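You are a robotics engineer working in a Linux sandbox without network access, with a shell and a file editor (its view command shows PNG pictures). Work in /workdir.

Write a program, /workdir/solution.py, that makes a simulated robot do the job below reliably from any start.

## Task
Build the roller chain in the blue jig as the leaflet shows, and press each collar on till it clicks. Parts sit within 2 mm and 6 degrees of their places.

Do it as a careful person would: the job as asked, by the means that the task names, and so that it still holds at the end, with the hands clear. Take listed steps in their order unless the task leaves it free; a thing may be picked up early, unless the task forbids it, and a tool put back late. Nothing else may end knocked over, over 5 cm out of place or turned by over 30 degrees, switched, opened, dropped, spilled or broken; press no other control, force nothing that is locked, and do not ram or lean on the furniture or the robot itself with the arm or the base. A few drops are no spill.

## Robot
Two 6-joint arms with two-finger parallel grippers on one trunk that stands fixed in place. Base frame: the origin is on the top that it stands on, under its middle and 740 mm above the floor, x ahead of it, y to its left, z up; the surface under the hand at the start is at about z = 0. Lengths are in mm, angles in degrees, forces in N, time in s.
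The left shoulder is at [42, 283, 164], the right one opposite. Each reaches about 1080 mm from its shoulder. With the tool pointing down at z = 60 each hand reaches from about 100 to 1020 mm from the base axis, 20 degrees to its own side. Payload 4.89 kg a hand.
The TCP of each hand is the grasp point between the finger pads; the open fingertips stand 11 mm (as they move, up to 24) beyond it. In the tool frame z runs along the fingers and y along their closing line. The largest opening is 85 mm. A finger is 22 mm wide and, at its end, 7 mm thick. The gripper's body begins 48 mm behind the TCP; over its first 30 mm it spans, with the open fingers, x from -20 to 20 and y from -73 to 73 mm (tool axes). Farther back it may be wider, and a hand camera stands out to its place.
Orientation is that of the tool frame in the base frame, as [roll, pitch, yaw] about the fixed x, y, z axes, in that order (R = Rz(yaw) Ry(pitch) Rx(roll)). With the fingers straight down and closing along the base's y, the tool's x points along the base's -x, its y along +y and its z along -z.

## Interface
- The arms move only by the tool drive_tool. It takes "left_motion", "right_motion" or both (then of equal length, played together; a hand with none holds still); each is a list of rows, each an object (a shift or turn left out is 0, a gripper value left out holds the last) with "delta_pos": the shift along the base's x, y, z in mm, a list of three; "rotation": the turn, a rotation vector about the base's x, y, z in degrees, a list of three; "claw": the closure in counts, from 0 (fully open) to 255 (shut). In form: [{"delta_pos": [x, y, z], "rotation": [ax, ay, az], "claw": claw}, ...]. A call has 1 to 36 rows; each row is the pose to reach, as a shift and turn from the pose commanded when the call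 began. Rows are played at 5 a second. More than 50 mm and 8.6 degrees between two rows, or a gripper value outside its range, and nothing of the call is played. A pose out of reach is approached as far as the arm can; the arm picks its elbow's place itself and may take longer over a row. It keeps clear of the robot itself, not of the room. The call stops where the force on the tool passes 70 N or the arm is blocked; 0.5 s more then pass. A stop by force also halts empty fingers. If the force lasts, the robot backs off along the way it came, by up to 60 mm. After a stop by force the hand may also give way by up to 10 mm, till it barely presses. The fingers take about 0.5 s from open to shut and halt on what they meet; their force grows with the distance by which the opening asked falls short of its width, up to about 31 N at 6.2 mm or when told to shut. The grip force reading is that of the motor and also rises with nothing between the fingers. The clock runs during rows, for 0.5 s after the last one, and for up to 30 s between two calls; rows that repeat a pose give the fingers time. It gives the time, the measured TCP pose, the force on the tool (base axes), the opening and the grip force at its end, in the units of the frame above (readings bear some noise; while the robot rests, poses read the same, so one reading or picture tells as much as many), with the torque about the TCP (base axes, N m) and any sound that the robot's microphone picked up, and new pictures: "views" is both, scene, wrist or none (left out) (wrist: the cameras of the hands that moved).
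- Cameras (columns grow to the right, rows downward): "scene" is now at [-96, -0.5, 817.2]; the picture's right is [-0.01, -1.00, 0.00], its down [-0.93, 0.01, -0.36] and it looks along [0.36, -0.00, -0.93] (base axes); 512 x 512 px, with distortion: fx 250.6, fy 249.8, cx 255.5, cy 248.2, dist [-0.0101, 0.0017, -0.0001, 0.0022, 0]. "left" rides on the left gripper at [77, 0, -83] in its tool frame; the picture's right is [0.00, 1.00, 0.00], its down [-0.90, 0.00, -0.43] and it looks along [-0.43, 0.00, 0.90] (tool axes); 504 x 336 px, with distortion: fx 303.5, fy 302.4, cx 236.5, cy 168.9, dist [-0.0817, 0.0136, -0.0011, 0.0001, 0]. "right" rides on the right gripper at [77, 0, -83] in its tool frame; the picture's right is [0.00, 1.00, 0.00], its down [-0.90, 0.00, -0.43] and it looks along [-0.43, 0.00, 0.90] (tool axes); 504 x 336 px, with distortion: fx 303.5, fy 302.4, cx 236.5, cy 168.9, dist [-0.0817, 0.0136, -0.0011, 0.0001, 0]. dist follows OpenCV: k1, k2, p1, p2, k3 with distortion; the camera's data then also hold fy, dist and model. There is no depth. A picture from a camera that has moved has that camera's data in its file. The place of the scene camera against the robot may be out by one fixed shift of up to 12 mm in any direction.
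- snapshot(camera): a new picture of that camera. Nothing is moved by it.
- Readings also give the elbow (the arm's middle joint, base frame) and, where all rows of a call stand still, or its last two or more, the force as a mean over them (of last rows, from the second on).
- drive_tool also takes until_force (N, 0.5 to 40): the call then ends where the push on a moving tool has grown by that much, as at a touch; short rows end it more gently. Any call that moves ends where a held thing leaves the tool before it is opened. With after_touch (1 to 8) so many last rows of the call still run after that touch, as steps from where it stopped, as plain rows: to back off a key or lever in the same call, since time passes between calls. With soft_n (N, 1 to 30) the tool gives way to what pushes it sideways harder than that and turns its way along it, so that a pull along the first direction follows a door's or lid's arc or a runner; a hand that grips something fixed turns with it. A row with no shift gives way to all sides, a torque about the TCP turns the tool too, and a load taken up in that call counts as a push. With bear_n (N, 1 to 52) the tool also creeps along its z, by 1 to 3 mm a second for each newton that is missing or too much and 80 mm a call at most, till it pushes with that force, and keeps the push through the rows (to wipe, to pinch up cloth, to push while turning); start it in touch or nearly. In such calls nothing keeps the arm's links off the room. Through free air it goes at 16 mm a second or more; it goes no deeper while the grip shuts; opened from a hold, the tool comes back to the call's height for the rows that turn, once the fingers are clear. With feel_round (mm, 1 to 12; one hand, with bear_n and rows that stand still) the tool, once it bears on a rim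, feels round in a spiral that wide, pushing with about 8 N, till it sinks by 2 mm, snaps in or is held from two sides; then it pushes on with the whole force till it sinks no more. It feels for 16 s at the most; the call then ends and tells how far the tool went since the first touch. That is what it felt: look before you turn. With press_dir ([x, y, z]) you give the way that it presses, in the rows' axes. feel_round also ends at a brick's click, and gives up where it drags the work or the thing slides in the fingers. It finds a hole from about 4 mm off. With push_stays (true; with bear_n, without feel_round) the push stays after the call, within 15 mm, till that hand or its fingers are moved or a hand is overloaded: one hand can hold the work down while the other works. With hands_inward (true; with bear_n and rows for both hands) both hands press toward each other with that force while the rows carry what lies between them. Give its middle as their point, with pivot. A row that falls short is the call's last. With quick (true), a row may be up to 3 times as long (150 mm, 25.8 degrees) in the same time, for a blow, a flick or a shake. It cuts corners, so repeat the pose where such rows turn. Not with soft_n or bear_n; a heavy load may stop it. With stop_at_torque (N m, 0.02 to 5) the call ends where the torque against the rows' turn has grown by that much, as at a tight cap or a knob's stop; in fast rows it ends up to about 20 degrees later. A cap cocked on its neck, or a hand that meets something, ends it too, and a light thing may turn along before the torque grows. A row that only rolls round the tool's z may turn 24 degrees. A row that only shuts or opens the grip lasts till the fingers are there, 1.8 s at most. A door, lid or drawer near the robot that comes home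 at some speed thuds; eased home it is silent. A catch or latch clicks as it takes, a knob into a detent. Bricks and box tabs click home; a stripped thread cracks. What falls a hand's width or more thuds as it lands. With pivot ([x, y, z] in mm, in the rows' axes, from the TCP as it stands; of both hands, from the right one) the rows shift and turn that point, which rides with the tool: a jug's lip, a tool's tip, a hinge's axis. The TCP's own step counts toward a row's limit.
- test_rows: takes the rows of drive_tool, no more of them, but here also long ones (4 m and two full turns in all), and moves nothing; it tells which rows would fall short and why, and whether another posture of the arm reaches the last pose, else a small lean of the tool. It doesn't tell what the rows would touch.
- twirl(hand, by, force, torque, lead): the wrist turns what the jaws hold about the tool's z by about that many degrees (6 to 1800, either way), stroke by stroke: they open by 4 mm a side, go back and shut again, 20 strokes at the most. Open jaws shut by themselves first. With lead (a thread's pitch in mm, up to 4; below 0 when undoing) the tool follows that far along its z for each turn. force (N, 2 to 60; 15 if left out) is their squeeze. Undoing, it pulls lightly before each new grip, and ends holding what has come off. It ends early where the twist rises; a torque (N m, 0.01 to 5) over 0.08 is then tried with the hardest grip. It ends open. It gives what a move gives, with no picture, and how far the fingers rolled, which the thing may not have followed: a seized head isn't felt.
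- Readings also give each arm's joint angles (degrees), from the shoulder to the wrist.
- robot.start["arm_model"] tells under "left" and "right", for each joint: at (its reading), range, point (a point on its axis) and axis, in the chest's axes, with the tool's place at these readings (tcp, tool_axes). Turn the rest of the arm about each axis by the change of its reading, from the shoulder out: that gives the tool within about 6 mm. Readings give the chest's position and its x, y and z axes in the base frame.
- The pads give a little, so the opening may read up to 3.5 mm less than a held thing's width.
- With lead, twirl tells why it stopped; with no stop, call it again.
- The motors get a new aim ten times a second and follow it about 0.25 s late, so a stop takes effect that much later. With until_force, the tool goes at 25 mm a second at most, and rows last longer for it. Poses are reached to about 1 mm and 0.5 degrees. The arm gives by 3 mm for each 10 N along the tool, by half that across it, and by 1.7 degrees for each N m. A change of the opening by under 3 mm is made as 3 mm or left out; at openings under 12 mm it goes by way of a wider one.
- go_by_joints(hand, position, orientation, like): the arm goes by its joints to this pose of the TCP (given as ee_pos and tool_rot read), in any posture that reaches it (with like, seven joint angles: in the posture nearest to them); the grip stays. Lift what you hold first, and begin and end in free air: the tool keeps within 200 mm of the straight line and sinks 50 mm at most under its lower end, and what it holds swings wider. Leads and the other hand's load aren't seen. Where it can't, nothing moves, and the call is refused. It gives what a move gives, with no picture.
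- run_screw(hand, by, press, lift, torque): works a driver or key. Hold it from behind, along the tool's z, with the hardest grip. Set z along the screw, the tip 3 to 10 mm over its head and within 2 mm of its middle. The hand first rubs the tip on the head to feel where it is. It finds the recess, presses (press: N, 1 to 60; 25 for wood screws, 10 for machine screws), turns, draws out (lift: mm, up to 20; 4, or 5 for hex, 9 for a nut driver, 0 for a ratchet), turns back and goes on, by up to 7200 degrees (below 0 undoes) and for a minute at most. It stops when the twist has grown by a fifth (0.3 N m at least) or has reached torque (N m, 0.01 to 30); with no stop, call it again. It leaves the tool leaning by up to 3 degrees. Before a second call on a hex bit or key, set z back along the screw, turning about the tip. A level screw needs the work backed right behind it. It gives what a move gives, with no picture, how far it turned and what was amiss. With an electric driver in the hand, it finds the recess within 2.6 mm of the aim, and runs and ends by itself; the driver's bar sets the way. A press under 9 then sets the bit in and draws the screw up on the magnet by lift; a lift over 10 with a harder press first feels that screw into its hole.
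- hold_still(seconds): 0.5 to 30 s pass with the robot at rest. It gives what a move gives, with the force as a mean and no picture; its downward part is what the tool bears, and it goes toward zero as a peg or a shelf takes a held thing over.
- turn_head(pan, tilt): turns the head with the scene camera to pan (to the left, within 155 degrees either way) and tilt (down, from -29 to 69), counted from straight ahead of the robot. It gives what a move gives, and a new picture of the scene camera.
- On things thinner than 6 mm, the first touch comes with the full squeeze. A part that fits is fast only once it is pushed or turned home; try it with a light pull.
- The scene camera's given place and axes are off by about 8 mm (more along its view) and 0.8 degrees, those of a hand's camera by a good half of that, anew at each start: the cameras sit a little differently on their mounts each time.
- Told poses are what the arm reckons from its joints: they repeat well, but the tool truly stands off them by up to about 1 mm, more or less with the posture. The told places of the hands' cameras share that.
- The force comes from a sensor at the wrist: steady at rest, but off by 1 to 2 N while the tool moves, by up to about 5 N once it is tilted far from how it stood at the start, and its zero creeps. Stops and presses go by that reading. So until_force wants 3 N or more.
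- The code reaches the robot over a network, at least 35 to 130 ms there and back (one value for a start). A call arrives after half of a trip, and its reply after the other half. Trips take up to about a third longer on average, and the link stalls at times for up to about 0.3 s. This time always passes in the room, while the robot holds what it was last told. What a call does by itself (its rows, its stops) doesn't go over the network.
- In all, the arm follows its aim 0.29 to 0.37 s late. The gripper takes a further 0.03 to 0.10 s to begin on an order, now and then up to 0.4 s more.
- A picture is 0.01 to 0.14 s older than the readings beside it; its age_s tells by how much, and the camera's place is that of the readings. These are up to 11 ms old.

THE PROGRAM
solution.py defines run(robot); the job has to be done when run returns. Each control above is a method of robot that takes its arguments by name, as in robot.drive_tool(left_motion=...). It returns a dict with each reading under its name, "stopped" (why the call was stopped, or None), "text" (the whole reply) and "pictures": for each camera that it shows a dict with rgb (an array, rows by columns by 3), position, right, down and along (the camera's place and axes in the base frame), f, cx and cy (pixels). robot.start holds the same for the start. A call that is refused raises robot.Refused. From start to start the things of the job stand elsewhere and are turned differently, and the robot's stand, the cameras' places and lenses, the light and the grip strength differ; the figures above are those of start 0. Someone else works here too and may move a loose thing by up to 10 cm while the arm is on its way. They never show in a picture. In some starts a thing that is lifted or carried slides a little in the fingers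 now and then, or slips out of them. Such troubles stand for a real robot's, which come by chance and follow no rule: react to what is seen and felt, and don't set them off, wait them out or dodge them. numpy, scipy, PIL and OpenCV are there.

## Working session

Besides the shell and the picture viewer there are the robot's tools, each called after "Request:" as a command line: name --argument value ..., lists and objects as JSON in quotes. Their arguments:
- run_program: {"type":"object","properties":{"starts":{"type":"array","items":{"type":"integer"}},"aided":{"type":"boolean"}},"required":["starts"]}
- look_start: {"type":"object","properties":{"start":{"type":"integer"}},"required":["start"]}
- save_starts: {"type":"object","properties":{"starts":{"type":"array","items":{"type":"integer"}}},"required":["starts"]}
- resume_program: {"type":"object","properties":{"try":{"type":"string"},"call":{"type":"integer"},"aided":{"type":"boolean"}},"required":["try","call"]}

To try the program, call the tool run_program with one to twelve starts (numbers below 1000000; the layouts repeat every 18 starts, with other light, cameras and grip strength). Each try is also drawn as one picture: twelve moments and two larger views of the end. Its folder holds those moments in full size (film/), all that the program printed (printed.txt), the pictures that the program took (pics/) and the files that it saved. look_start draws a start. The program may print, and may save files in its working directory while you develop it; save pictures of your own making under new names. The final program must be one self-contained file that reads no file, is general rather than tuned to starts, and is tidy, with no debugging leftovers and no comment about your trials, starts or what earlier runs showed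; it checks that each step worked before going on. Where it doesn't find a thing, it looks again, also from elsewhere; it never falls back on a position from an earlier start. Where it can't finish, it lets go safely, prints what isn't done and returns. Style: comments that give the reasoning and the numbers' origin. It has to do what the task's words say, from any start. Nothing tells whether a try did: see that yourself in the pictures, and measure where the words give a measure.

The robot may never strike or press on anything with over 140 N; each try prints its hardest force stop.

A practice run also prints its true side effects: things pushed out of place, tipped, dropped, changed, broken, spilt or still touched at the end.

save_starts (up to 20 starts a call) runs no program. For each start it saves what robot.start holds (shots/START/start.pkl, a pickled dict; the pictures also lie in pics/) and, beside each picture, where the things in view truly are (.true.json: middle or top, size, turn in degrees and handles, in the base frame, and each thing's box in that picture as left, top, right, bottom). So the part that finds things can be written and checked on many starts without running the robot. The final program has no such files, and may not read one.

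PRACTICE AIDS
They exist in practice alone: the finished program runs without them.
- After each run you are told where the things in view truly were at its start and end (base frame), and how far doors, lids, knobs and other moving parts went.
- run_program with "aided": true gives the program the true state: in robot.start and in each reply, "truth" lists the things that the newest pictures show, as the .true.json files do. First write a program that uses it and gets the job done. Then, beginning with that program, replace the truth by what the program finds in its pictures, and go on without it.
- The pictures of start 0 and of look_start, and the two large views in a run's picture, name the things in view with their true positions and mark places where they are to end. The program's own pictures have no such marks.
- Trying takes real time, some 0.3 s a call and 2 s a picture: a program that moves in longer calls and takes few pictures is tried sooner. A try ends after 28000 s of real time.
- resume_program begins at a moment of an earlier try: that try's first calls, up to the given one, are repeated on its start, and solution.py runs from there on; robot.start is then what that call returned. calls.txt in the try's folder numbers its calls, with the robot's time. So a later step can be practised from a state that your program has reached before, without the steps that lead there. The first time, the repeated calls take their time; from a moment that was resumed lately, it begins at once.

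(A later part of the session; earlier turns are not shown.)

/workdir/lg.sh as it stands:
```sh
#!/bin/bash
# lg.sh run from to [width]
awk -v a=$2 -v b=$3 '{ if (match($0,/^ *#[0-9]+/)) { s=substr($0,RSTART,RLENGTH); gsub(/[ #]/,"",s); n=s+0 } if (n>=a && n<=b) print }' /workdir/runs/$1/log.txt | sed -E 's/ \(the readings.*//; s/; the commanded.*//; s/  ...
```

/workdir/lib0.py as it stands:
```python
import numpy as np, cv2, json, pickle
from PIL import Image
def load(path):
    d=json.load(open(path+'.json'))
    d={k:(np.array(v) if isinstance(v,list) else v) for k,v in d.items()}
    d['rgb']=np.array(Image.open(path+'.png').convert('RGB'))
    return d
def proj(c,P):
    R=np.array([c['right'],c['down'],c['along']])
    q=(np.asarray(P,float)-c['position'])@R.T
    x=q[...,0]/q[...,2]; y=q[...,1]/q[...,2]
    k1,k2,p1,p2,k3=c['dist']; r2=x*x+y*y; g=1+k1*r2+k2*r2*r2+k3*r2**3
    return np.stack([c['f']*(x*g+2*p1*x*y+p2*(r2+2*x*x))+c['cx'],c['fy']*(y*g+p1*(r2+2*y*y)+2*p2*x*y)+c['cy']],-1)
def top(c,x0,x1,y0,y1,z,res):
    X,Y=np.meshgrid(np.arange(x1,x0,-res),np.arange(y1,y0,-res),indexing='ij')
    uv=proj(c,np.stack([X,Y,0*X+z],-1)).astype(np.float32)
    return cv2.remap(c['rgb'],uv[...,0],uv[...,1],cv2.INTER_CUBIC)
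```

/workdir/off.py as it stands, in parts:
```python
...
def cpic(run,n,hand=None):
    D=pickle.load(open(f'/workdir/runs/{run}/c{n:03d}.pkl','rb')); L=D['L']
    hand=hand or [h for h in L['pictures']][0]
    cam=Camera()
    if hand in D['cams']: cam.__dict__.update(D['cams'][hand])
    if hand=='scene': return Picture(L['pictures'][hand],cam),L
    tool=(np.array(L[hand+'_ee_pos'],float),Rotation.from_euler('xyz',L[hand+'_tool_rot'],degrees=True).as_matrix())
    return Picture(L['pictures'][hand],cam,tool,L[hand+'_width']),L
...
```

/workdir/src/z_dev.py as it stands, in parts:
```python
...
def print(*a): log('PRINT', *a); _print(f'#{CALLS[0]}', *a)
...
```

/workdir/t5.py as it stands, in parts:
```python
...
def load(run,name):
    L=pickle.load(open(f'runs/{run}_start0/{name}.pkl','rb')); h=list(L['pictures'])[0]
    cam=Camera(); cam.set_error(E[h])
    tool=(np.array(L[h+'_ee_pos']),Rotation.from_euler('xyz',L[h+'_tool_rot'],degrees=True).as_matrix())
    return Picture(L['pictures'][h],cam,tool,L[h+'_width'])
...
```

```bash
cd /workdir; cat pv.py off.py; ./lg.sh 015_start40 140 175
```

```text
from off import *
# pv.py run:n[,n..] ... ; prints truth of parts near the tool
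ims=[]
for a in sys.argv[1:]:
    run,ns=a.split(':')
    for n in map(int,ns.split(',')):
        try: p,L=cpic(run,n)
        except Exception as e: print(run,n,'none'); continue
        near=[t for t in L.get('truth',[]) if t['name'] in NAMES and gap(t['centre'],p.tool[0])<45]
        print(run,n,p.tool[0].round(),[(NAMES[t['name']],t['centre'],t['yaw'],t['tilt']) for t in near])
        ims.append(lab(cv2.resize(p.data['rgb'],None,fx=.78,fy=.78,interpolation=cv2.INTER_AREA),f'{run[9:]} {n}'))
sheet(ims,3)
import glob,json,pickle,numpy as np,cv2,sys,time
from PIL import Image, ImageDraw
import lib0,data
from scipy.optimize import least_squares
src=''.join(open(f).read() for f in sorted(glob.glob('/workdir/src/[a-z]_*.py')) if not f.endswith('z_dev.py'))
exec(compile(src,'sol','exec'),globals())
np.set_printoptions(precision=2,suppress=True,linewidth=160)
def tool_of(d):
    A=np.array([d['right'],d['down'],d['along']]); R=A.T@CAMERA_AXES
    return d['position']-R@CAMERA_PLACE,R
def pic(path,cam,opening=85.):
    d=lib0.load(path[:-4] if path.endswith('.png') else path); return Picture(d,cam,None if 'scene' in path else tool_of(d),opening)
def draw(p,parts,sc=2,col=None):
    im=cv2.resize(p.data['rgb'],None,fx=sc,fy=sc,interpolation=cv2.INTER_CUBIC)
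    for q in parts:
        O=placed(seen_outline(p,q),q.origin,q.axes) if hasattr(q,'kind') else q
        U=(p.pixels(O[:,0])+.5)*sc-.5
        for u in U:
            if 0<=u[0]<im.shape[1]-1 and 0<=u[1]<im.shape[0]-1: im[int(round(u[1])),int(round(u[0]))]=col or (255,0,0)
        if hasattr(q,'kind'): cv2.putText(im,f'{q.kind[:3]} {q.score:.2f}',(int(U[:,0].max()),int(U[:,1].mean())),0,.4,(255,255,0))
    return im
def sheet(ims,cols,out='/workdir/v/a.png'):
    h=max(i.shape[0] for i in ims); w=max(i.shape[1] for i in ims); W=Image.new('RGB',(w*cols,h*((len(ims)+cols-1)//cols)))
    for k,i in enumerate(ims): W.paste(Image.fromarray(np.ascontiguousarray(i)),(k%cols*w,k//cols*h))
    W.save(out)
def cpic(run,n,hand=None):
    D=pickle.load(open(f'/workdir/runs/{run}/c{n:03d}.pkl','rb')); L=D['L']
    hand=hand or [h for h in L['pictures']][0]
    cam=Camera()
    if hand in D['cams']: cam.__dict__.update(D['cams'][hand])
    if hand=='scene': return Picture(L['pictures'][hand],cam),L
    tool=(np.array(L[hand+'_ee_pos'],float),Rotation.from_euler('xyz',L[hand+'_tool_rot'],degrees=True).as_matrix())
    return Picture(L['pictures'][hand],cam,tool,L[hand+'_width']),L
def lab(im,t):
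    im=np.ascontiguousarray(im); cv2.putText(im,str(t),(4,14),0,.5,(255,255,0)); return im
def state(run,n):
    import gzip
    def un(o):
        if type(o) is tuple and len(o)==3 and isinstance(o[0],str) and o[0]=='__obj__':
            x=object.__new__(globals()[o[1]]); x.__dict__.update(un(o[2])); return x
        if isinstance(o,dict): return {k:un(v) for k,v in o.items()}
        if type(o) in (list,tuple): return type(o)(un(v) for v in o)
        return o
    j=un(pickle.load(gzip.open(f'/workdir/runs/{run}/s{n:03d}.pkl.gz'))); j.arms.bench=j.bench; return j
NAMES={'chain pin':'pin','outer plate':'plate','roller link':'link','collar':'collar'}
def crop(p,c,half=45,sc=2,parts=()):
    u=p.pixels(np.array(c,float)); im=draw(p,parts,sc); x,y=(u*sc).astype(int); h=half*sc
    im=np.pad(im,((h,h),(h,h),(0,0))); return np.ascontiguousarray(im[y:y+2*h,x:x+2*h])
def odd(runs,kind=None):
    for run in runs:
        for f in sorted(glob.glob(f'/workdir/runs/{run}/c[0-9]*.pkl')):
            n=int(f[-7:-4])
            if n<20: continue
            p,L=cpic(run,n)
            if p.tool is None: continue
            for t in L.get('truth',[]):
                if t['name'] in NAMES and 20<t['tilt']<160 and t['centre'][2]<50 and kind in(None,NAMES[t['name']]) and p.shows(np.array([t['centre']],float),15)[0]: yield run,n,p,t
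   #140 t414 l n11 [265.8, -90.9, 92.2] y-90 w18.4   PIC
#140 has_slid () -> False
   #141 t415 l n3 [265.6, -91, 83.6] y-90 w18.4
   #142 t418 l n10 [266.3, -90.8, 62.9] y-90 w18.4 F[0.2, -0.2, 0] TOUCH
   #143 t420 l n4 [266.2, -90.7, 62.9] y-90 w31.3
   #144 t421 l n3 [266.1, -90.7, 90.1] y-90 w31.3
   #145 t422 l n3 [265.2, -91.5, 89.8] y-90 w31.3   PIC
#145 sits (plate[-50, 0, 40.4] y0 s1.00) -> True
#145 insert (plate[-50, 0, 40.4] y0 s1.00) -> None
#145 handiest ((plate[157.7, -289.2, 18.2] y-92 s0.91), plate[50, 0, 40.4] y0 s1.00) -> plate[157.7, -289.2, 18.2] y-92 s0.91
   #146 t425 l n8 [157.2, -289.3, 189.7] y-92 w31.3   PIC
#146 look_at (plate[157.7, -289.2, 18.2] y-92 s0.91, G(left [157.7, -287.2, 40.6, -91.9, -5] o31 c45 E), 190) -> (pic, plate[157.8, -289.3, 18.2] y-92 s0.92)
   #147 t428 l n5 [157.6, -268.9, 89.5] y-92 w31.3   PIC
#147 look_at (plate[157.8, -289.3, 18.2] y-92 s0.92, G(left [157.8, -287.3, 40.6, -91.9, -5] o31 c45 E), 90.00) -> (pic, plate[157.9, -289.7, 18.2] y88 s0.89)
#147 measure  -> plate[157.8, -289.6, 18.2] y88 s0.89
   #148 t432 l n5 [157.7, -287.7, 59.6] y-92 w31.3
   #149 t434 l n6 [157.4, -287.4, 40.7] y-92 w31.3 F[-0.6, -0.3, 0.4]
   #150 t436 l n4 [157.2, -288, 42.8] y-92 w18.4
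#150 take (plate[157.7, -289.2, 18.2] y-92 s0.91, plate[50, 0, 40.4] y0 s1.00) -> plate[0.5, 0, 24.7] y0 l175 s0.89 G(left [157.9, -287.6, 40.6, 268.2, -5] o31 c45 E)
   #151 t437 l n15 [157.2, -287.7, 96.9] y-92 w0.0  TOUCH PIC stopped in row 3 (left hand): the held thing left the tool
#151 insert (plate[50, 0, 40.4] y0 s1.00) RAISED Slipped('the part slipped out of the fingers')
PRINT Trying again, as the part slipped out of the fingers.
   #152 t439 l n3 [157.1, -287.7, 96.8] y-92 w0.0
   #153 t440 l n5 [190.1, -283.7, 219.8] y-90 w85.3   PIC
#153 handiest ((plate[150, -289.4, 18.2] y-90 s0.92), plate[50, 0, 40.4] y0 s1.00) -> plate[150, -289.4, 18.2] y-90 s0.92
   #154 t444 l n4 [150.5, -289.8, 190.5] y-90 w31.3   PIC
#154 look_at (plate[150, -289.4, 18.2] y-90 s0.92, G(left [150, -287.4, 40.6, -89.8, -5] o31 c72 E), 190) -> (pic, plate[150, -289.3, 18.2] y-90 s0.92)
   #155 t448 l n5 [150, -269.3, 89.7] y-90 w31.3   PIC
#155 look_at (plate[150, -289.3, 18.2] y-90 s0.92, G(left [150, -287.3, 40.6, -89.8, -5] o31 c71 E), 90.00) -> (pic, plate[150.1, -289.8, 18.2] y90 s0.88)
#155 measure  -> plate[150, -289.7, 18.2] y90 s0.89
   #156 t453 l n5 [150, -287.5, 59.8] y-90 w31.3
   #157 t455 l n6 [150.4, -287.7, 40.7] y-90 w31.3 F[-0.2, 0.6, 0.7]
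   #158 t456 l n4 [150.6, -287.9, 42.7] y-90 w18.4
#158 take (plate[150, -289.4, 18.2] y-90 s0.92, plate[50, 0, 40.4] y0 s1.00) -> plate[0.4, 0, 24.6] y-0 l175 s0.89 G(left [150, -287.7, 40.6, 270.1, -5] o31 c73 E)
   #159 t458 l n15 [149.6, -288.1, 97.3] y-90 w0.0  TOUCH PIC stopped in row 3 (left hand): the held thing left the tool
#159 insert (plate[50, 0, 40.4] y0 s1.00) RAISED Slipped('the part slipped out of the fingers')
PRINT Trying again, as the part slipped out of the fingers.
   #160 t459 l n3 [149.6, -288.1, 97.3] y-90 w0.0
   #161 t462 l n8 [119.6, -284.1, 220.1] y-45 w85.3   PIC
   #162 t466 l n8 [119.6, -284.1, 219.9] y-0 w85.3   PIC
   #163 t471 l n8 [260.4, -91.8, 220.1] y-0 w85.3   PIC
   #164 t477 l n10 [119.6, 227.9, 220.2] y-0 w85.3   PIC
   #165 t482 l n9 [400.1, 228, 220.1] y45 w85.3   PIC
   #166 t488 l n16 [189.7, -347.9, 219.8] y-45 w85.3   PIC
   #167 t495 l n20 [189.6, -348.1, 219.9] y165 w85.3
   #168 t497 l n6 [189.5, -348, 220.4] y135 w85.3   PIC
   #169 t503 l n14 [460.2, -283.8, 220.1] y-135 w85.3   PIC
   #170 t510 l n16 [329.7, 292.3, 220.2] y-90 w85.3   PIC
   #171 t515 l n10 [119.6, 36.1, 220.1] y-90 w85.3   PIC
   #172 t520 l n8 [120.1, 228.2, 220] y-135 w85.3   PIC
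   #173 t525 l n11 [460.2, 356.7, 220.3] y-135 w85.3   PIC
   #174 t532 l n20 [189.6, -411.8, 220.1] y135 w85.3
   #175 t533 l n1 [189.9, -411.7, 220.3] y135 w85.3   PIC
```

```bash
cd /workdir; ./lg.sh 015_start46 120 186; echo; ./lg.sh 015_start39 190 215
```

```text
   #120 t317 r n6 [328.1, -161.2, 189.7] y-102 w31.2   PIC
#120 look_at (link[328.6, -161.4, 10.2] y-101 s0.91, G(right [328.6, -161.4, 31.3, -101.5, -0] o31 c11 E), 190) -> (pic, link[328.8, -161.4, 10.1] y-102 s0.95)
   #121 t320 r n5 [328.6, -161.2, 90.3] y-102 w31.2   PIC
#121 look_at (link[328.8, -161.4, 10.1] y-102 s0.95, G(right [328.8, -161.4, 31.3, -101.6, 0] o31 c11 E), 90.00) -> (pic, link[328.7, -161.5, 10.2] y-102 s0.91)
#121 measure  -> link[328.7, -161.5, 10.2] y-102 s0.91
   #122 t324 r n3 [328.8, -161.9, 66.4] y-102 w31.2
   #123 t326 r n10 [328.8, -161.9, 31.4] y-102 w31.2 F[-0.2, 0.3, -0.7]
   #124 t328 r n4 [328.6, -162, 31.4] y-102 w17.9
#124 take (link[328.6, -161.4, 10.2] y-101 s0.91, link[0, 0, 28.4] y0 s1.00) -> link[0.5, 0, 21.2] y-180 l180 s0.91 G(right [328.7, -161.5, 31.3, -101.6, 0] o31 c11 E)
   #125 t330 r n7 [264.5, -140.6, 99.9] y-90 w0.0  TOUCH PIC stopped in row 7 (right hand): the held thing left the tool
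   #126 t331 r n3 [264.5, -140.6, 99.9] y-90 w0.0
   #127 t332 r n3 [264.7, -140.5, 90] y-90 w30.7   PIC
#127 sits (link[0, 0, 28.4] y0 s1.00) -> False
#127 insert (link[0, 0, 28.4] y0 s1.00) RAISED Slipped("the link isn't on its seat")
PRINT Trying again, as the link isn't on its seat.
   #128 t334 r n3 [264.7, -140.5, 90] y-90 w30.7
   #129 t335 r n5 [260.4, -124.5, 219.9] y-90 w84.8   PIC
#129 check_pins () -> None
#129 handiest ((link[334.2, -146.8, 10.1] y-87 s0.94, link[79.8, -88.4, 10.2] y-139 s0.90), link[0, 0, 28.4] y0 s1.00) -> link[334.2, -146.8, 10.1] y-87 s0.94
   #130 t339 r n4 [334.6, -147, 189.4] y-86 w31.7   PIC
#130 look_at (link[334.2, -146.8, 10.1] y-87 s0.94, G(right [334.2, -146.8, 31.3, -86.5, 0] o31 c0 E), 190) -> (pic, link[334, -146.8, 10.2] y-86 s0.94)
   #131 t343 r n5 [333.7, -147, 90] y-86 w31.7   PIC
#131 look_at (link[334, -146.8, 10.2] y-86 s0.94, G(right [334, -146.8, 31.3, -86.2, 0] o31 c0 E), 90.00) -> (pic, link[333.9, -147.1, 10.2] y-86 s0.90)
#131 measure  -> link[333.9, -147.1, 10.2] y-86 s0.91
   #132 t347 r n3 [333.6, -147, 66.5] y-86 w31.7
   #133 t349 r n10 [334, -146.9, 31.5] y-86 w31.7 F[0.2, -0.1, -0.9]
   #134 t351 r n4 [333.9, -147, 31.5] y-86 w18.5
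#134 take (link[334.2, -146.8, 10.1] y-87 s0.94, link[0, 0, 28.4] y0 s1.00) -> link[-0.1, 0, 21.3] y180 l180 s0.91 G(right [333.9, -147.1, 31.3, -86.3, -0] o31 c0 E)
   #135 t353 r n7 [265, -139.5, 99.2] y-90 w18.5   PIC
#135 has_slid () -> False
   #136 t354 r n3 [265.3, -139.6, 91] y-90 w18.5
   #137 t358 r n17 [265.2, -139.5, 49.7] y-90 w18.5 F[-0.6, -0.4, -1.1] TOUCH
   #138 t360 r n4 [265.2, -139.5, 49.7] y-90 w31.2
   #139 t361 r n3 [265, -139.8, 89.9] y-90 w31.2
   #140 t362 r n3 [265, -139.8, 89.9] y-90 w31.2   PIC
#140 sits (link[0, 0, 28.4] y0 s1.00) -> True
#140 insert (link[0, 0, 28.4] y0 s1.00) -> None
#140 handiest ((link[79.8, -88.4, 10.2] y-139 s0.90), link[100, 0, 28.4] y0 s1.00) -> link[79.8, -88.4, 10.2] y-139 s0.90
   #141 t367 r n16 [439.8, -285.8, 639.8] y0 w31.2
   #142 t370 l n14 [440.1, 286.1, 640.3] y0 w85.3
   #143 t374 r n14 [99.1, -19.1, 639.8] y65 w31.2
   #144 t379 l n20 [200.1, 36.1, 339.5] y-153 w85.3
   #145 t382 l n12 [79.6, -88.4, 190] y131 w85.3   PIC
#145 look_at (link[79.8, -88.4, 10.2] y-139 s0.90, G(left [82.2, -91.2, 23.9, 131, -15] o85 c140 rough), 190) -> (pic, link[79.5, -89, 10.2] y-139 s1.00)
   #146 t386 l n5 [79.5, -88.5, 89.9] y131 w85.3   PIC
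#146 look_at (link[79.5, -89, 10.2] y-139 s1.00, G(left [81.9, -91.8, 23.9, 131.2, -15] o85 c115 rough), 90.00) -> (pic, link[79.4, -89.2, 10.2] y41 s0.98)
#146 measure  -> link[79.4, -89.2, 10.1] y41 s0.96
   #147 t390 l n6 [81.9, -91.4, 59.2] y131 w85.3
   #148 t393 l n10 [82.1, -91.8, 23.6] y131 w85.3 F[0.3, 0.1, 0.7]
   #149 t394 l n4 [82.2, -91.7, 23.9] y131 w73.6
#149 take (link[79.8, -88.4, 10.2] y-139 s0.90, link[100, 0, 28.4] y0 s1.00) -> link[-0.1, 0, 14.2] y-90 l165 s0.96 G(left [81.9, -91.9, 23.9, 131.2, -15] o85 c115 rough)
   #150 t398 l n12 [102.6, -190.5, 37.8] y131 w73.6
   #151 t400 l n11 [102.3, -190.4, 23.9] y131 w73.6 F[-0.7, 0.1, 1.5] TOUCH
   #152 t401 l n4 [102.3, -190.4, 23.8] y131 w85.3
   #153 t403 l n4 [102.5, -190.8, 90.2] y131 w85.3
#153 set_aside () -> None
#153 handiest ((link[99.8, -187.6, 10.2] y41 s1.00), link[100, 0, 28.4] y0 s1.00) -> link[99.8, -187.6, 10.2] y41 s1.00
   #154 t406 l n14 [100.1, -188.3, 190.4] y-139 w30.7   PIC
#154 look_at (link[99.8, -187.6, 10.2] y41 s1.00, G(left [99.8, -187.6, 31.3, 221.3, 0] o31 c4 E), 190) -> (pic, link[99.6, -187, 10.1] y-139 s0.98)
   #155 t410 l n5 [100, -187.1, 90] y-139 w30.7   PIC
#155 look_at (link[99.6, -187, 10.1] y-139 s0.98, G(left [99.6, -187, 31.3, -138.8, 0] o31 c1 E), 90.00) -> (pic, link[99.9, -187.1, 10.2] y-139 s0.96)
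#155 measure  -> link[99.8, -187.1, 10.2] y-139 s0.96
   #156 t413 l n3 [100.2, -187, 67] y-139 w30.7
   #157 t416 l n10 [100.3, -187.4, 31.2] y-139 w30.7 F[-0.3, 0.4, 1.1]
   #158 t418 l n4 [100.2, -187.2, 31.3] y-139 w17.9
#158 take (link[99.8, -187.6, 10.2] y41 s1.00, link[100, 0, 28.4] y0 s1.00) -> link[-0.3, 0, 21.1] y180 l180 s0.96 G(left [99.8, -187.1, 31.3, -138.9, -0] o31 c1 E)
   #159 t421 l n12 [265.6, -39.8, 99.5] y-90 w17.9   PIC
#159 has_slid () -> False
   #160 t422 l n3 [265.4, -39.9, 90.8] y-90 w17.9
   #161 t426 l n17 [265.3, -39.8, 49.4] y-90 w17.9 F[-0.6, 0.5, 1.3] TOUCH
   #162 t428 l n4 [265.3, -39.8, 49.3] y-90 w31.2
   #163 t429 l n3 [265.5, -40, 90.2] y-90 w31.2
   #164 t430 l n3 [265.5, -40, 90.1] y-90 w31.2   PIC
#164 sits (link[100, 0, 28.4] y0 s1.00) -> True
#164 insert (link[100, 0, 28.4] y0 s1.00) -> None
#164 handiest ((plate[264.9, -424.7, 9] y-72 l5 s0.90, plate[225.8, -427.5, 18.2] y-75 s0.90), plate[-50, 0, 40.4] y0 s1.00) -> plate[225.8, -427.5, 18.2] y-75 s0.90
   #165 t433 l n11 [225.5, -427.7, 189.8] y-75 w31.2   PIC
#165 look_at (plate[225.8, -427.5, 18.2] y-75 s0.90, G(left [226.3, -429.4, 40.6, -74.6, 5] o31 c76 E), 190) -> (pic, plate[225.7, -428, 18.2] y105 s0.98)
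   #166 t437 l n5 [245.4, -448.1, 90] y-75 w31.2   PIC
#166 look_at (plate[225.7, -428, 18.2] y105 s0.98, G(left [226.2, -429.9, 40.6, 285.3, 5] o31 c75 E), 90.00) -> (pic, plate[225.8, -427.5, 18.2] y-75 s0.96)
#166 measure  -> plate[225.7, -427.6, 18.1] y-75 s0.94
   #167 t440 l n5 [226.3, -429.7, 60.1] y-75 w31.2
   #168 t442 l n6 [226.5, -429.7, 40.6] y-75 w31.2 F[0.7, 1.3, 0.9]
   #169 t444 l n4 [226.1, -429.8, 42.4] y-75 w18.5
#169 take (plate[225.8, -427.5, 18.2] y-75 s0.90, plate[-50, 0, 40.4] y0 s1.00) -> plate[0.2, 0, 24.4] y180 l175 s0.94 G(left [226.3, -429.5, 40.6, -74.8, 5] o31 c76 E)
   #170 t445 l n12 [226.4, -429.8, 91.2] y-75 w0.0  TOUCH PIC stopped in row 2 (left hand): the held thing left the tool
#170 insert (plate[-50, 0, 40.4] y0 s1.00) RAISED Slipped('the part slipped out of the fingers')
PRINT Trying again, as the part slipped out of the fingers.
   #171 t446 l n3 [226.4, -429.8, 91] y-75 w0.0
   #172 t448 l n6 [259.9, -379.9, 219.8] y-90 w85.3   PIC
#172 handiest ((plate[268.3, -416.6, 18.2] y-75 s0.98, plate[214.9, -431.6, 18.2] y98 s0.98), plate[-50, 0, 40.4] y0 s1.00) -> plate[268.3, -416.6, 18.2] y-75 s0.98
   #173 t452 l n4 [268.2, -417, 190.4] y-75 w31.2   PIC
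#173 look_at (plate[268.3, -416.6, 18.2] y-75 s0.98, G(left [268.3, -416.6, 39.8, -74.7, -0] o31 c1 E), 190) -> (pic, plate[268.3, -416.3, 18.2] y105 s0.98)
   #174 t456 l n5 [268.2, -416.2, 89.8] y-75 w31.2   PIC
#174 look_at (plate[268.3, -416.3, 18.2] y105 s0.98, G(left [268.3, -416.3, 39.8, 285.2, -0] o31 c0 E), 90.00) -> (pic, plate[268.1, -416.4, 18.2] y105 s0.95)
#174 measure  -> plate[268.2, -416.4, 18.2] y105 s0.96
   #175 t459 l n3 [267.6, -416.7, 59] y-75 w31.2
   #176 t461 l n6 [267.5, -416.5, 39.8] y-75 w31.2 F[0.7, 0.8, 1.4]
   #177 t462 l n4 [267.4, -416.7, 40.3] y-75 w18.5
#177 take (plate[268.3, -416.6, 18.2] y-75 s0.98, plate[-50, 0, 40.4] y0 s1.00) -> plate[0.2, 0, 22.1] y0 l180 s0.96 G(left [268.2, -416.4, 39.8, 285.3, -0] o31 c0 E)
   #178 t465 l n12 [265.1, -190.3, 92.5] y-90 w18.5   PIC
#178 has_slid () -> False
   #179 t467 l n3 [265.3, -190.6, 83.7] y-90 w18.5
   #180 t469 l n10 [265.3, -190.6, 62.3] y-90 w18.5 F[-1.2, 2, 5.8]
   #181 t471 l n4 [265.2, -190.6, 62.3] y-90 w31.2
   #182 t473 l n3 [265.2, -190.5, 88.4] y-90 w31.2
   #183 t474 l n3 [265, -190.4, 89.4] y-90 w31.2   PIC
#183 sits (plate[-50, 0, 40.4] y0 s1.00) -> True
#183 insert (plate[-50, 0, 40.4] y0 s1.00) -> None
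#183 handiest ((plate[214.7, -431.4, 18.2] y-82 s0.93), plate[50, 0, 40.4] y0 s1.00) -> plate[214.7, -431.4, 18.2] y-82 s0.93
#183 take (plate[214.7, -431.4, 18.2] y-82 s0.00, plate[50, 0, 40.4] y0 s1.00) RAISED Trouble('there is no room to take the plate')
PRINT Trying again, as there is no room to take the plate.
   #184 t475 l n3 [265, -190.4, 89.4] y-90 w31.2
#184 handiest ((plate[214.7, -431.4, 18.2] y-82 s0.00), plate[50, 0, 40.4] y0 s1.00) -> plate[214.7, -431.4, 18.2] y-82 s0.00
#184 take (plate[214.7, -431.4, 18.2] y-82 s0.00, plate[50, 0, 40.4] y0 s1.00) RAISED Trouble('there is no room to take the plate')
PRINT Trying again, as there is no room to take the plate.
   #185 t477 l n3 [265, -190.4, 89.4] y-90 w31.2
#185 handiest ((plate[214.7, -431.4, 18.2] y-82 s0.00), plate[50, 0, 40.4] y0 s1.00) -> plate[214.7, -431.4, 18.2] y-82 s0.00
#185 take (plate[214.7, -431.4, 18.2] y-82 s0.00, plate[50, 0, 40.4] y0 s1.00) RAISED Trouble('there is no room to take the plate')
PRINT Trying again, as there is no room to take the plate.
   #186 t478 l n3 [265, -190.4, 89.4] y-90 w31.2
#186 handiest ((plate[214.7, -431.4, 18.2] y-82 s0.00), plate[50, 0, 40.4] y0 s1.00) -> plate[214.7, -431.4, 18.2] y-82 s0.00
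#186 take (plate[214.7, -431.4, 18.2] y-82 s0.00, plate[50, 0, 40.4] y0 s1.00) RAISED Trouble('there is no room to take the plate')
PRINT Trying again, as there is no room to take the plate.

   #190 t509 l n4 [422.3, 166.8, 27] y-90 w16.8
#190 take (collar[418.2, 169, 8.5] y0 s1.00, collar[25, 0, 46.9] y0 s1.00) -> collar[5.7, 0, 23.5] y90 l172 s0.84 G(left [421.8, 166.5, 27.4, 270, 8] o25.0 c118 rough)
   #191 t512 l n10 [468.5, 115.3, 40.8] y-90 w16.8
   #192 t514 l n11 [468.6, 115.2, 26.8] y-90 w16.8 F[0.2, 0.1, 0.5] TOUCH
   #193 t516 l n4 [468.6, 115.2, 26.8] y-90 w24.5
   #194 t517 l n4 [468.2, 115.2, 90] y-90 w24.5
#194 set_aside () -> None
#194 handiest ((collar[91.4, -27.8, 8.5] y0 s1.00, collar[468.7, 124.2, 4.5] y0 s1.00), collar[25, 0, 46.9] y0 s1.00) -> collar[468.7, 124.2, 4.5] y0 s1.00
   #195 t520 l n5 [468, 123.9, 190] y-90 w27.5   PIC
#195 look_at (collar[468.7, 124.2, 4.5] y0 s1.00, G(left [468.7, 124.2, 26.1, 270, 0] o27.0 c0 E), 190) -> (pic, collar[468.8, 125.5, 8.5] y0 s1.00)
   #196 t524 l n5 [468, 125.5, 89.7] y-90 w27.5   PIC
#196 look_at (collar[468.8, 125.5, 8.5] y0 s1.00, G(left [468.8, 125.5, 30.1, 270, 0] o27.0 c80 rough), 90.00) -> (pic, collar[468.8, 125.9, 8.5] y0 s1.00)
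#196 measure  -> collar[468.9, 124.1, 4.5] y0 s1.00
   #197 t528 l n5 [469, 124.4, 50.2] y-90 w27.5
   #198 t530 l n7 [468.9, 124.3, 26.3] y-90 w27.5 F[0.4, -0.6, -0.5]
   #199 t532 l n4 [468.9, 124.2, 26.2] y-90 w16.8
#199 take (collar[468.7, 124.2, 4.5] y0 s1.00, collar[25, 0, 46.9] y0 s1.00) -> collar[-0.1, 0, 21.7] y90 l180 s1.00 G(left [468.9, 124.1, 26.1, 270, 0] o27.0 c0 E)
   #200 t535 l n14 [264.3, -114.7, 94.3] y-90 w16.5   PIC
#200 has_slid () -> False
   #201 t537 l n3 [264.4, -114.5, 86.1] y-90 w16.5
   #202 t539 l n9 [265, -114.9, 69.4] y-90 w16.5 F[0, -0.2, 0.6] TOUCH
   #203 t540 l n4 [265, -114.9, 69.4] y-90 w26.8
   #204 t542 l n3 [264.8, -115, 90.1] y-90 w26.8
   #205 t543 l n3 [264.8, -115, 89.9] y-90 w26.8   PIC
#205 sits (collar[25, 0, 46.9] y0 s1.00) -> True
#205 insert (collar[25, 0, 46.9] y0 s1.00) -> None
   #206 t544 l n3 [264.6, -115.1, 86.1] y-90 w10.8
   #207 t549 l n18 [265.8, -115.4, 75.1] y-90 w11.2 F[-1.6, 4.5, 27.8]   heard: snap
   #208 t550 l n3 [264.9, -114.2, 90.2] y-90 w10.8
#208 press (collar[25, 0, 46.9] y0 s1.00) -> None
#208 handiest ((collar[91.4, -27.8, 8.5] y0 s1.00), collar[75, 0, 46.9] y0 s1.00) -> collar[91.4, -27.8, 8.5] y0 s1.00
   #209 t553 l n7 [111.9, -27.8, 189.9] y-60 w24.8   PIC
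#209 look_at (collar[91.4, -27.8, 8.5] y0 s1.00, G(left [96.1, -35.8, 31.4, 300, 8] o25.0 c248 rough), 190) -> (pic, collar[88.5, -25.5, 8.5] y0 s1.00)
#209 take (collar[91.4, -27.8, 8.5] y0 s1.00, collar[75, 0, 46.9] y0 s1.00) RAISED Trouble('there is no room to take the collar')
Traceback (most recent call last):
  File "solution.py", line 1741, in w
    try: r = fn(*a, **k)
             ~~^^^^^^^^^
  File "solution.py", line 1477, in take
    near, found = self.look_at(part, plan(SIDE, -math.inf), HOVER_Z)
                                     ~~~~^^^^^^^^^^^^^^^^^
  File "solution.py", line 1469, in plan
    raise Trouble(f"there is no room to take the {part.kind}")
<run_path>.Trouble: there is no room to take the collar

During handling of the above exception, another exception occurred:

Traceback (most recent call last):
  File "solution.py", line 1768, in run
    try: _run(Spy(robot))
         ~~~~^^^^^^^^^^^^
  File "solution.py", line 1701, in run
    job.build()
    ~~~~~~~~~^^
  File "solution.py", line 1671, in build
    self.work_on(seat)
    ~~~~~~~~~~~~^^^^^^
  File "solution.py", line 1657, in work_on
    self.take(self.handiest(parts, seat), seat)
    ~~~~~~~~~^^^^^^^^^^^^^^^^^^^^^^^^^^^^^^^^^^
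  File "solution.py", line 1743, in w
    log(f"#{CALLS[0]} {name}", _f(b) if args else '', 'RAISED', repr(e)); dump(); raise
                                                                          ~~~~^^
  File "solution.py", line 1735, in dump
    with gzip.open(f's{CALLS[0]:03d}.pkl.gz', 'wb', 1) as f: pickle.dump(plain(j), f)
                                                             ~~~~~~~~~~~^^^^^^^^^^^^^
_pickle.PicklingError: Can't pickle <class '<run_path>.Part'>: import of module '<run_path>' failed
```

```bash
cd /workdir; grep -n "collar\[9[0-9]\.\|collar\[8[0-9]\." runs/015_start39/log.txt | head -5 | cut -c1-260; python3 - <<'E'
import json,glob
for s in (3,):
    for f in glob.glob(f'shots/{s}/pics/*.true.json')+glob.glob(f'shots/{s}/*.true.json'):
        T=json.load(open(f)); T=T if isinstance(T,list) else T.get('things',T)
        print(f,[(t['name'],t.get('centre')) for t in T if t['name']=='collar'])
E
ls runs/015_start39 | tr '\n' ' '; python3 pv.py 015_start39:209 015_start46:172,166,173 015_start40:161,162
```

```text
253:#157 handiest ((collar[203.2, -173.5, 8.5] y0 l0 s1.00, collar[418.2, 169.0, 8.5] y0 l0 s1.00, collar[90.0, -25.0, 8.5] y0 l0 s1.00, collar[172.3, -103.0, 8.5] y0 l0 s1.00), collar[-75.0, 0.0, 46.9] y0 l0 s1.00) -> collar[172.3, -103.0, 8.5] y0 l0 s1.00
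276:#171 handiest ((collar[91.4, -27.8, 8.5] y0 l0 s1.00, collar[198.3, -169.3, 8.5] y0 l0 s1.00, collar[418.2, 169.0, 8.5] y0 l0 s1.00), collar[-25.0, 0.0, 46.9] y0 l0 s1.00) -> collar[198.3, -169.3, 8.5] y0 l0 s1.00
299:#185 handiest ((collar[91.4, -27.8, 8.5] y0 l0 s1.00, collar[418.2, 169.0, 8.5] y0 l0 s1.00), collar[25.0, 0.0, 46.9] y0 l0 s1.00) -> collar[418.2, 169.0, 8.5] y0 l0 s1.00
314:#194 handiest ((collar[91.4, -27.8, 8.5] y0 l0 s1.00, collar[468.7, 124.2, 4.5] y0 l0 s1.00), collar[25.0, 0.0, 46.9] y0 l0 s1.00) -> collar[468.7, 124.2, 4.5] y0 l0 s1.00
337:#208 handiest ((collar[91.4, -27.8, 8.5] y0 l0 s1.00), collar[75.0, 0.0, 46.9] y0 l0 s1.00) -> collar[91.4, -27.8, 8.5] y0 l0 s1.00
shots/3/pics/000_scene.true.json [('collar', [422.0, 175.0, 5.0])]
shots/3/pics/000_right.true.json [('collar', [422.0, 175.0, 5.0])]
shots/3/pics/000_left.true.json [('collar', [422.0, 175.0, 5.0])]
c003.pkl c005.pkl c006.pkl c007.pkl c008.pkl c010.pkl c014.pkl c015.pkl c016.pkl c017.pkl c019.pkl c020.pkl c021.pkl c022.pkl c023.pkl c024.pkl c025.pkl c029.pkl c034.pkl c035.pkl c036.pkl c040.pkl c045.pkl c046.pkl c047.pkl c051.pkl c056.pkl c057.pkl c058.pkl c062.pkl c067.pkl c068.pkl c069.pkl c073.pkl c078.pkl c083.pkl c084.pkl c088.pkl c093.pkl c094.pkl c095.pkl c099.pkl c104.pkl c105.pkl c106.pkl c110.pkl c115.pkl c116.pkl c117.pkl c121.pkl c126.pkl c127.pkl c128.pkl c132.pkl c137.pkl c138.pkl c139.pkl c147.pkl c148.pkl c152.pkl c157.pkl c158.pkl c159.pkl c163.pkl c168.pkl c172.pkl c173.pkl c177.pkl c182.pkl c186.pkl c187.pkl c195.pkl c196.pkl c200.pkl c205.pkl c209.pkl cal.pkl calls.txt film film.png log.txt pics printed.txt s209.pkl.gz solution.py 015_start39 209 [112. -28. 190.] [('collar', [89.0, -27.0, 5.0], -116.0, 0)]
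015_start46 172 [ 260. -380.  220.] [('plate', [268.0, -416.0, 18.0], -75.0, 0)]
015_start46 166 [ 245. -448.   90.] [('plate', [225.0, -428.0, 18.0], -75.0, 0), ('plate', [268.0, -416.0, 18.0], -75.0, 0)]
015_start46 173 [ 268. -417.  190.] [('plate', [268.0, -416.0, 18.0], -75.0, 0)]
015_start40 161 [ 120. -284.  220.] [('plate', [135.0, -289.0, 11.0], -92.0, 63)]
015_start40 162 [ 120. -284.  220.] [('plate', [135.0, -289.0, 11.0], -92.0, 63)]
```

View /workdir/v/a.png

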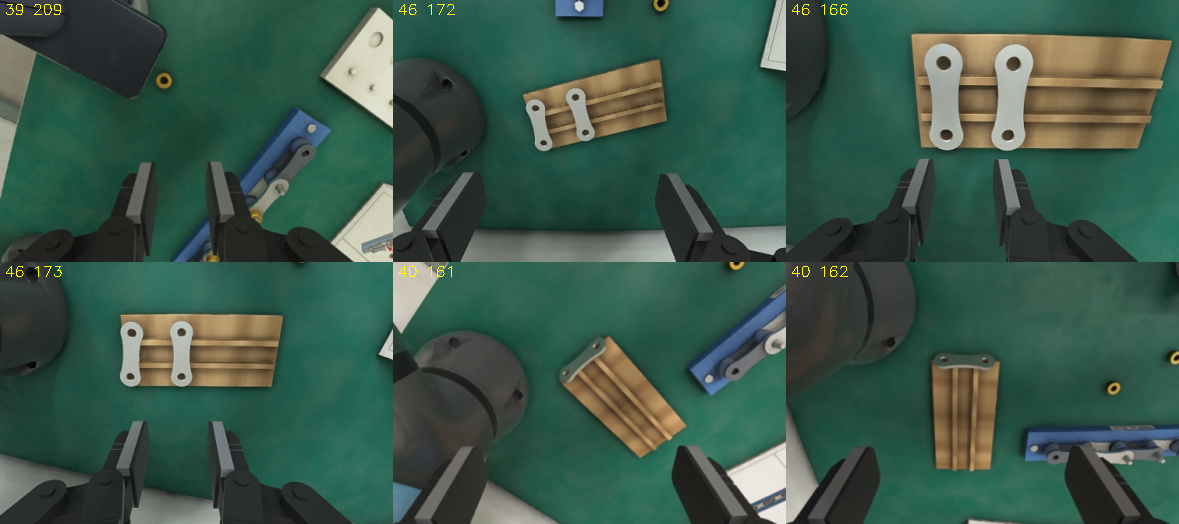

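```bash
cd /workdir; python3 - <<'E'
from off import *
for n in (3,5,6,7,8,10,14,15,16,17,19,20,21,22,23,24,25,29,34):
    p,L=cpic('015_start39',n)
    print(n,[t['centre'] for t in L.get('truth',[]) if t['name']=='collar'])
E
grep -h "take (plate" runs/01[25]*/log.txt | grep -v RAISED | sed -E 's/.*G\(//' | awk '{print $6}' | sort | uniq -c; grep -h -A1 "take (plate" runs/01[25]*/log.txt | grep -B1 "left the tool" | cut -c1-250
```

```text
3 []
5 [[199.0, -173.0, 5.0], [422.0, 175.0, 5.0], [174.0, -107.0, 5.0]]
6 [[199.0, -173.0, 5.0], [174.0, -107.0, 5.0]]
7 [[199.0, -173.0, 5.0], [174.0, -107.0, 5.0]]
8 [[199.0, -173.0, 5.0], [174.0, -107.0, 5.0]]
10 [[199.0, -173.0, 5.0], [89.0, -27.0, 5.0], [174.0, -107.0, 5.0]]
14 [[199.0, -173.0, 5.0], [422.0, 175.0, 5.0], [89.0, -27.0, 5.0], [174.0, -107.0, 5.0]]
15 [[199.0, -173.0, 5.0], [89.0, -27.0, 5.0], [174.0, -107.0, 5.0]]
16 [[199.0, -173.0, 5.0], [89.0, -27.0, 5.0], [174.0, -107.0, 5.0]]
17 [[199.0, -173.0, 5.0], [89.0, -27.0, 5.0], [174.0, -107.0, 5.0]]
19 [[199.0, -173.0, 5.0], [89.0, -27.0, 5.0], [174.0, -107.0, 5.0]]
20 [[199.0, -173.0, 5.0], [89.0, -27.0, 5.0], [174.0, -107.0, 5.0]]
21 [[199.0, -173.0, 5.0], [422.0, 175.0, 5.0], [89.0, -27.0, 5.0], [174.0, -107.0, 5.0]]
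22 [[199.0, -173.0, 5.0], [422.0, 175.0, 5.0], [89.0, -27.0, 5.0], [174.0, -107.0, 5.0]]
23 [[199.0, -173.0, 5.0], [89.0, -27.0, 5.0], [174.0, -107.0, 5.0]]
24 [[199.0, -173.0, 5.0], [89.0, -27.0, 5.0], [174.0, -107.0, 5.0]]
25 [[199.0, -173.0, 5.0], [89.0, -27.0, 5.0], [174.0, -107.0, 5.0]]
29 [[199.0, -173.0, 5.0], [89.0, -27.0, 5.0], [174.0, -107.0, 5.0]]
34 [[199.0, -173.0, 5.0], [89.0, -27.0, 5.0], [174.0, -107.0, 5.0]]
     60 -0.0]
      2 -15.0]
      1 -25.0]
      6 -5.0]
      9 0.0]
      4 5.0]
#177 take (plate[232.5, -399.6, 18.2] y-100 l0 s0.94, plate[50.0, 0.0, 40.4] y0 l0 s1.00) -> plate[0.8, 0.0, 24.3] y-0 l175 s0.86 G(left [232.5, -397.2, 40.6, 260.2, -5.0] o31 c37 E)
   #178 t480 l n14 [232.3, -397.3, 95.6] y-100 w0.0  TOUCH PIC stopped in row 3 (left hand): the held thing left the tool; the commanded pose is now the measured one
--
#94 take (plate[273.1, -354.0, 18.2] y-94 l0 s0.93, plate[50.0, 0.0, 16.2] y0 l0 s1.00) -> plate[0.0, 0.0, 22.1] y0 l180 s0.92 G(left [273.8, -353.7, 39.8, 265.8, -0.0] o31 c0 E)
   #95 t265 l n14 [268.8, -172.9, 92.2] y-92 w0.0  TOUCH PIC stopped in row 9 (left hand): the held thing left the tool; the commanded pose is now the measured one
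--
#111 take (plate[147.7, -220.3, 2.2] y-22 l0 s1.00, plate[50.0, 0.0, 16.2] y0 l0 s1.00) -> plate[-0.2, 0.0, 21.5] y-180 l180 s0.95 G(left [147.7, -220.4, 23.8, -22.1, -0.0] o31 c1 E)
   #112 t311 l n14 [199.2, -141.8, 91.5] y-52 w0.0  TOUCH PIC stopped in row 8 (left hand): the held thing left the tool; the commanded pose is now the measured one
--
#119 take (plate[173.0, -183.6, 2.2] y144 l0 s0.96, plate[50.0, 0.0, 16.2] y0 l0 s1.00) -> plate[-0.1, 0.0, 22.1] y180 l180 s0.96 G(left [172.9, -183.5, 23.8, -36.1, -0.0] o31 c1 E)
   #120 t329 l n12 [185.1, -164.7, 92.5] y-43 w0.0  TOUCH PIC stopped in row 5 (left hand): the held thing left the tool; the commanded pose is now the measured one
--
#174 take (plate[316.1, -286.8, 18.1] y-77 l0 s0.99, plate[-50.0, 0.0, 40.4] y0 l0 s1.00) -> plate[-0.0, 0.0, 22.2] y-180 l180 s1.00 G(left [316.6, -287.5, 39.8, 103.0, -0.0] o31 c0 E)
   #175 t464 l n11 [299.9, -222.0, 92.2] y99 w0.0  TOUCH PIC stopped in row 6 (left hand): the held thing left the tool; the commanded pose is now the measured one
--
#150 take (plate[157.7, -289.2, 18.2] y-92 l0 s0.91, plate[50.0, 0.0, 40.4] y0 l0 s1.00) -> plate[0.5, 0.0, 24.7] y0 l175 s0.89 G(left [157.9, -287.6, 40.6, 268.2, -5.0] o31 c45 E)
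   #151 t437 l n15 [157.2, -287.7, 96.9] y-92 w0.0  TOUCH PIC stopped in row 3 (left hand): the held thing left the tool; the commanded pose is now the measured one
--
#158 take (plate[150.0, -289.4, 18.2] y-90 l0 s0.92, plate[50.0, 0.0, 40.4] y0 l0 s1.00) -> plate[0.4, 0.0, 24.6] y-0 l175 s0.89 G(left [150.0, -287.7, 40.6, 270.1, -5.0] o31 c73 E)
   #159 t458 l n15 [149.6, -288.1, 97.3] y-90 w0.0  TOUCH PIC stopped in row 3 (left hand): the held thing left the tool; the commanded pose is now the measured one
--
#130 take (plate[362.4, -297.2, 18.1] y-63 l0 s0.96, plate[-50.0, 0.0, 40.4] y0 l0 s1.00) -> plate[-0.3, 0.0, 21.6] y0 l180 s0.91 G(left [363.3, -298.8, 39.8, 297.2, 0.0] o31 c0 E)
   #131 t360 l n12 [293.4, -149.3, 91.5] y-82 w0.0  TOUCH PIC stopped in row 9 (left hand): the held thing left the tool; the commanded pose is now the measured one
--
#138 take (plate[245.6, -359.0, 18.1] y117 l0 s0.97, plate[-50.0, 0.0, 40.4] y0 l0 s1.00) -> plate[-0.0, 0.0, 21.4] y0 l180 s0.93 G(left [245.9, -359.4, 39.8, 297.2, 0.0] o31 c0 E)
   #139 t380 l n13 [252.2, -277.0, 92.2] y-71 w0.0  TOUCH PIC stopped in row 6 (left hand): the held thing left the tool; the commanded pose is now the measured one
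--
#169 take (plate[225.8, -427.5, 18.2] y-75 l0 s0.90, plate[-50.0, 0.0, 40.4] y0 l0 s1.00) -> plate[0.2, 0.0, 24.4] y180 l175 s0.94 G(left [226.3, -429.5, 40.6, -74.8, 5.0] o31 c76 E)
   #170 t445 l n12 [226.4, -429.8, 91.2] y-75 w0.0  TOUCH PIC stopped in row 2 (left hand): the held thing left the tool; the commanded pose is now the measured one
--
#142 take (plate[276.3, -319.7, 18.2] y79 l0 s0.98, plate[-50.0, 0.0, 40.4] y0 l0 s1.00) -> plate[-0.0, 0.0, 22.3] y0 l180 s0.94 G(left [276.3, -319.6, 39.8, 259.5, -0.0] o31 c0 E)
   #143 t411 l n12 [275.1, -297.2, 92.4] y-99 w0.0  TOUCH PIC stopped in row 4 (left hand): the held thing left the tool; the commanded pose is now the measured one
```

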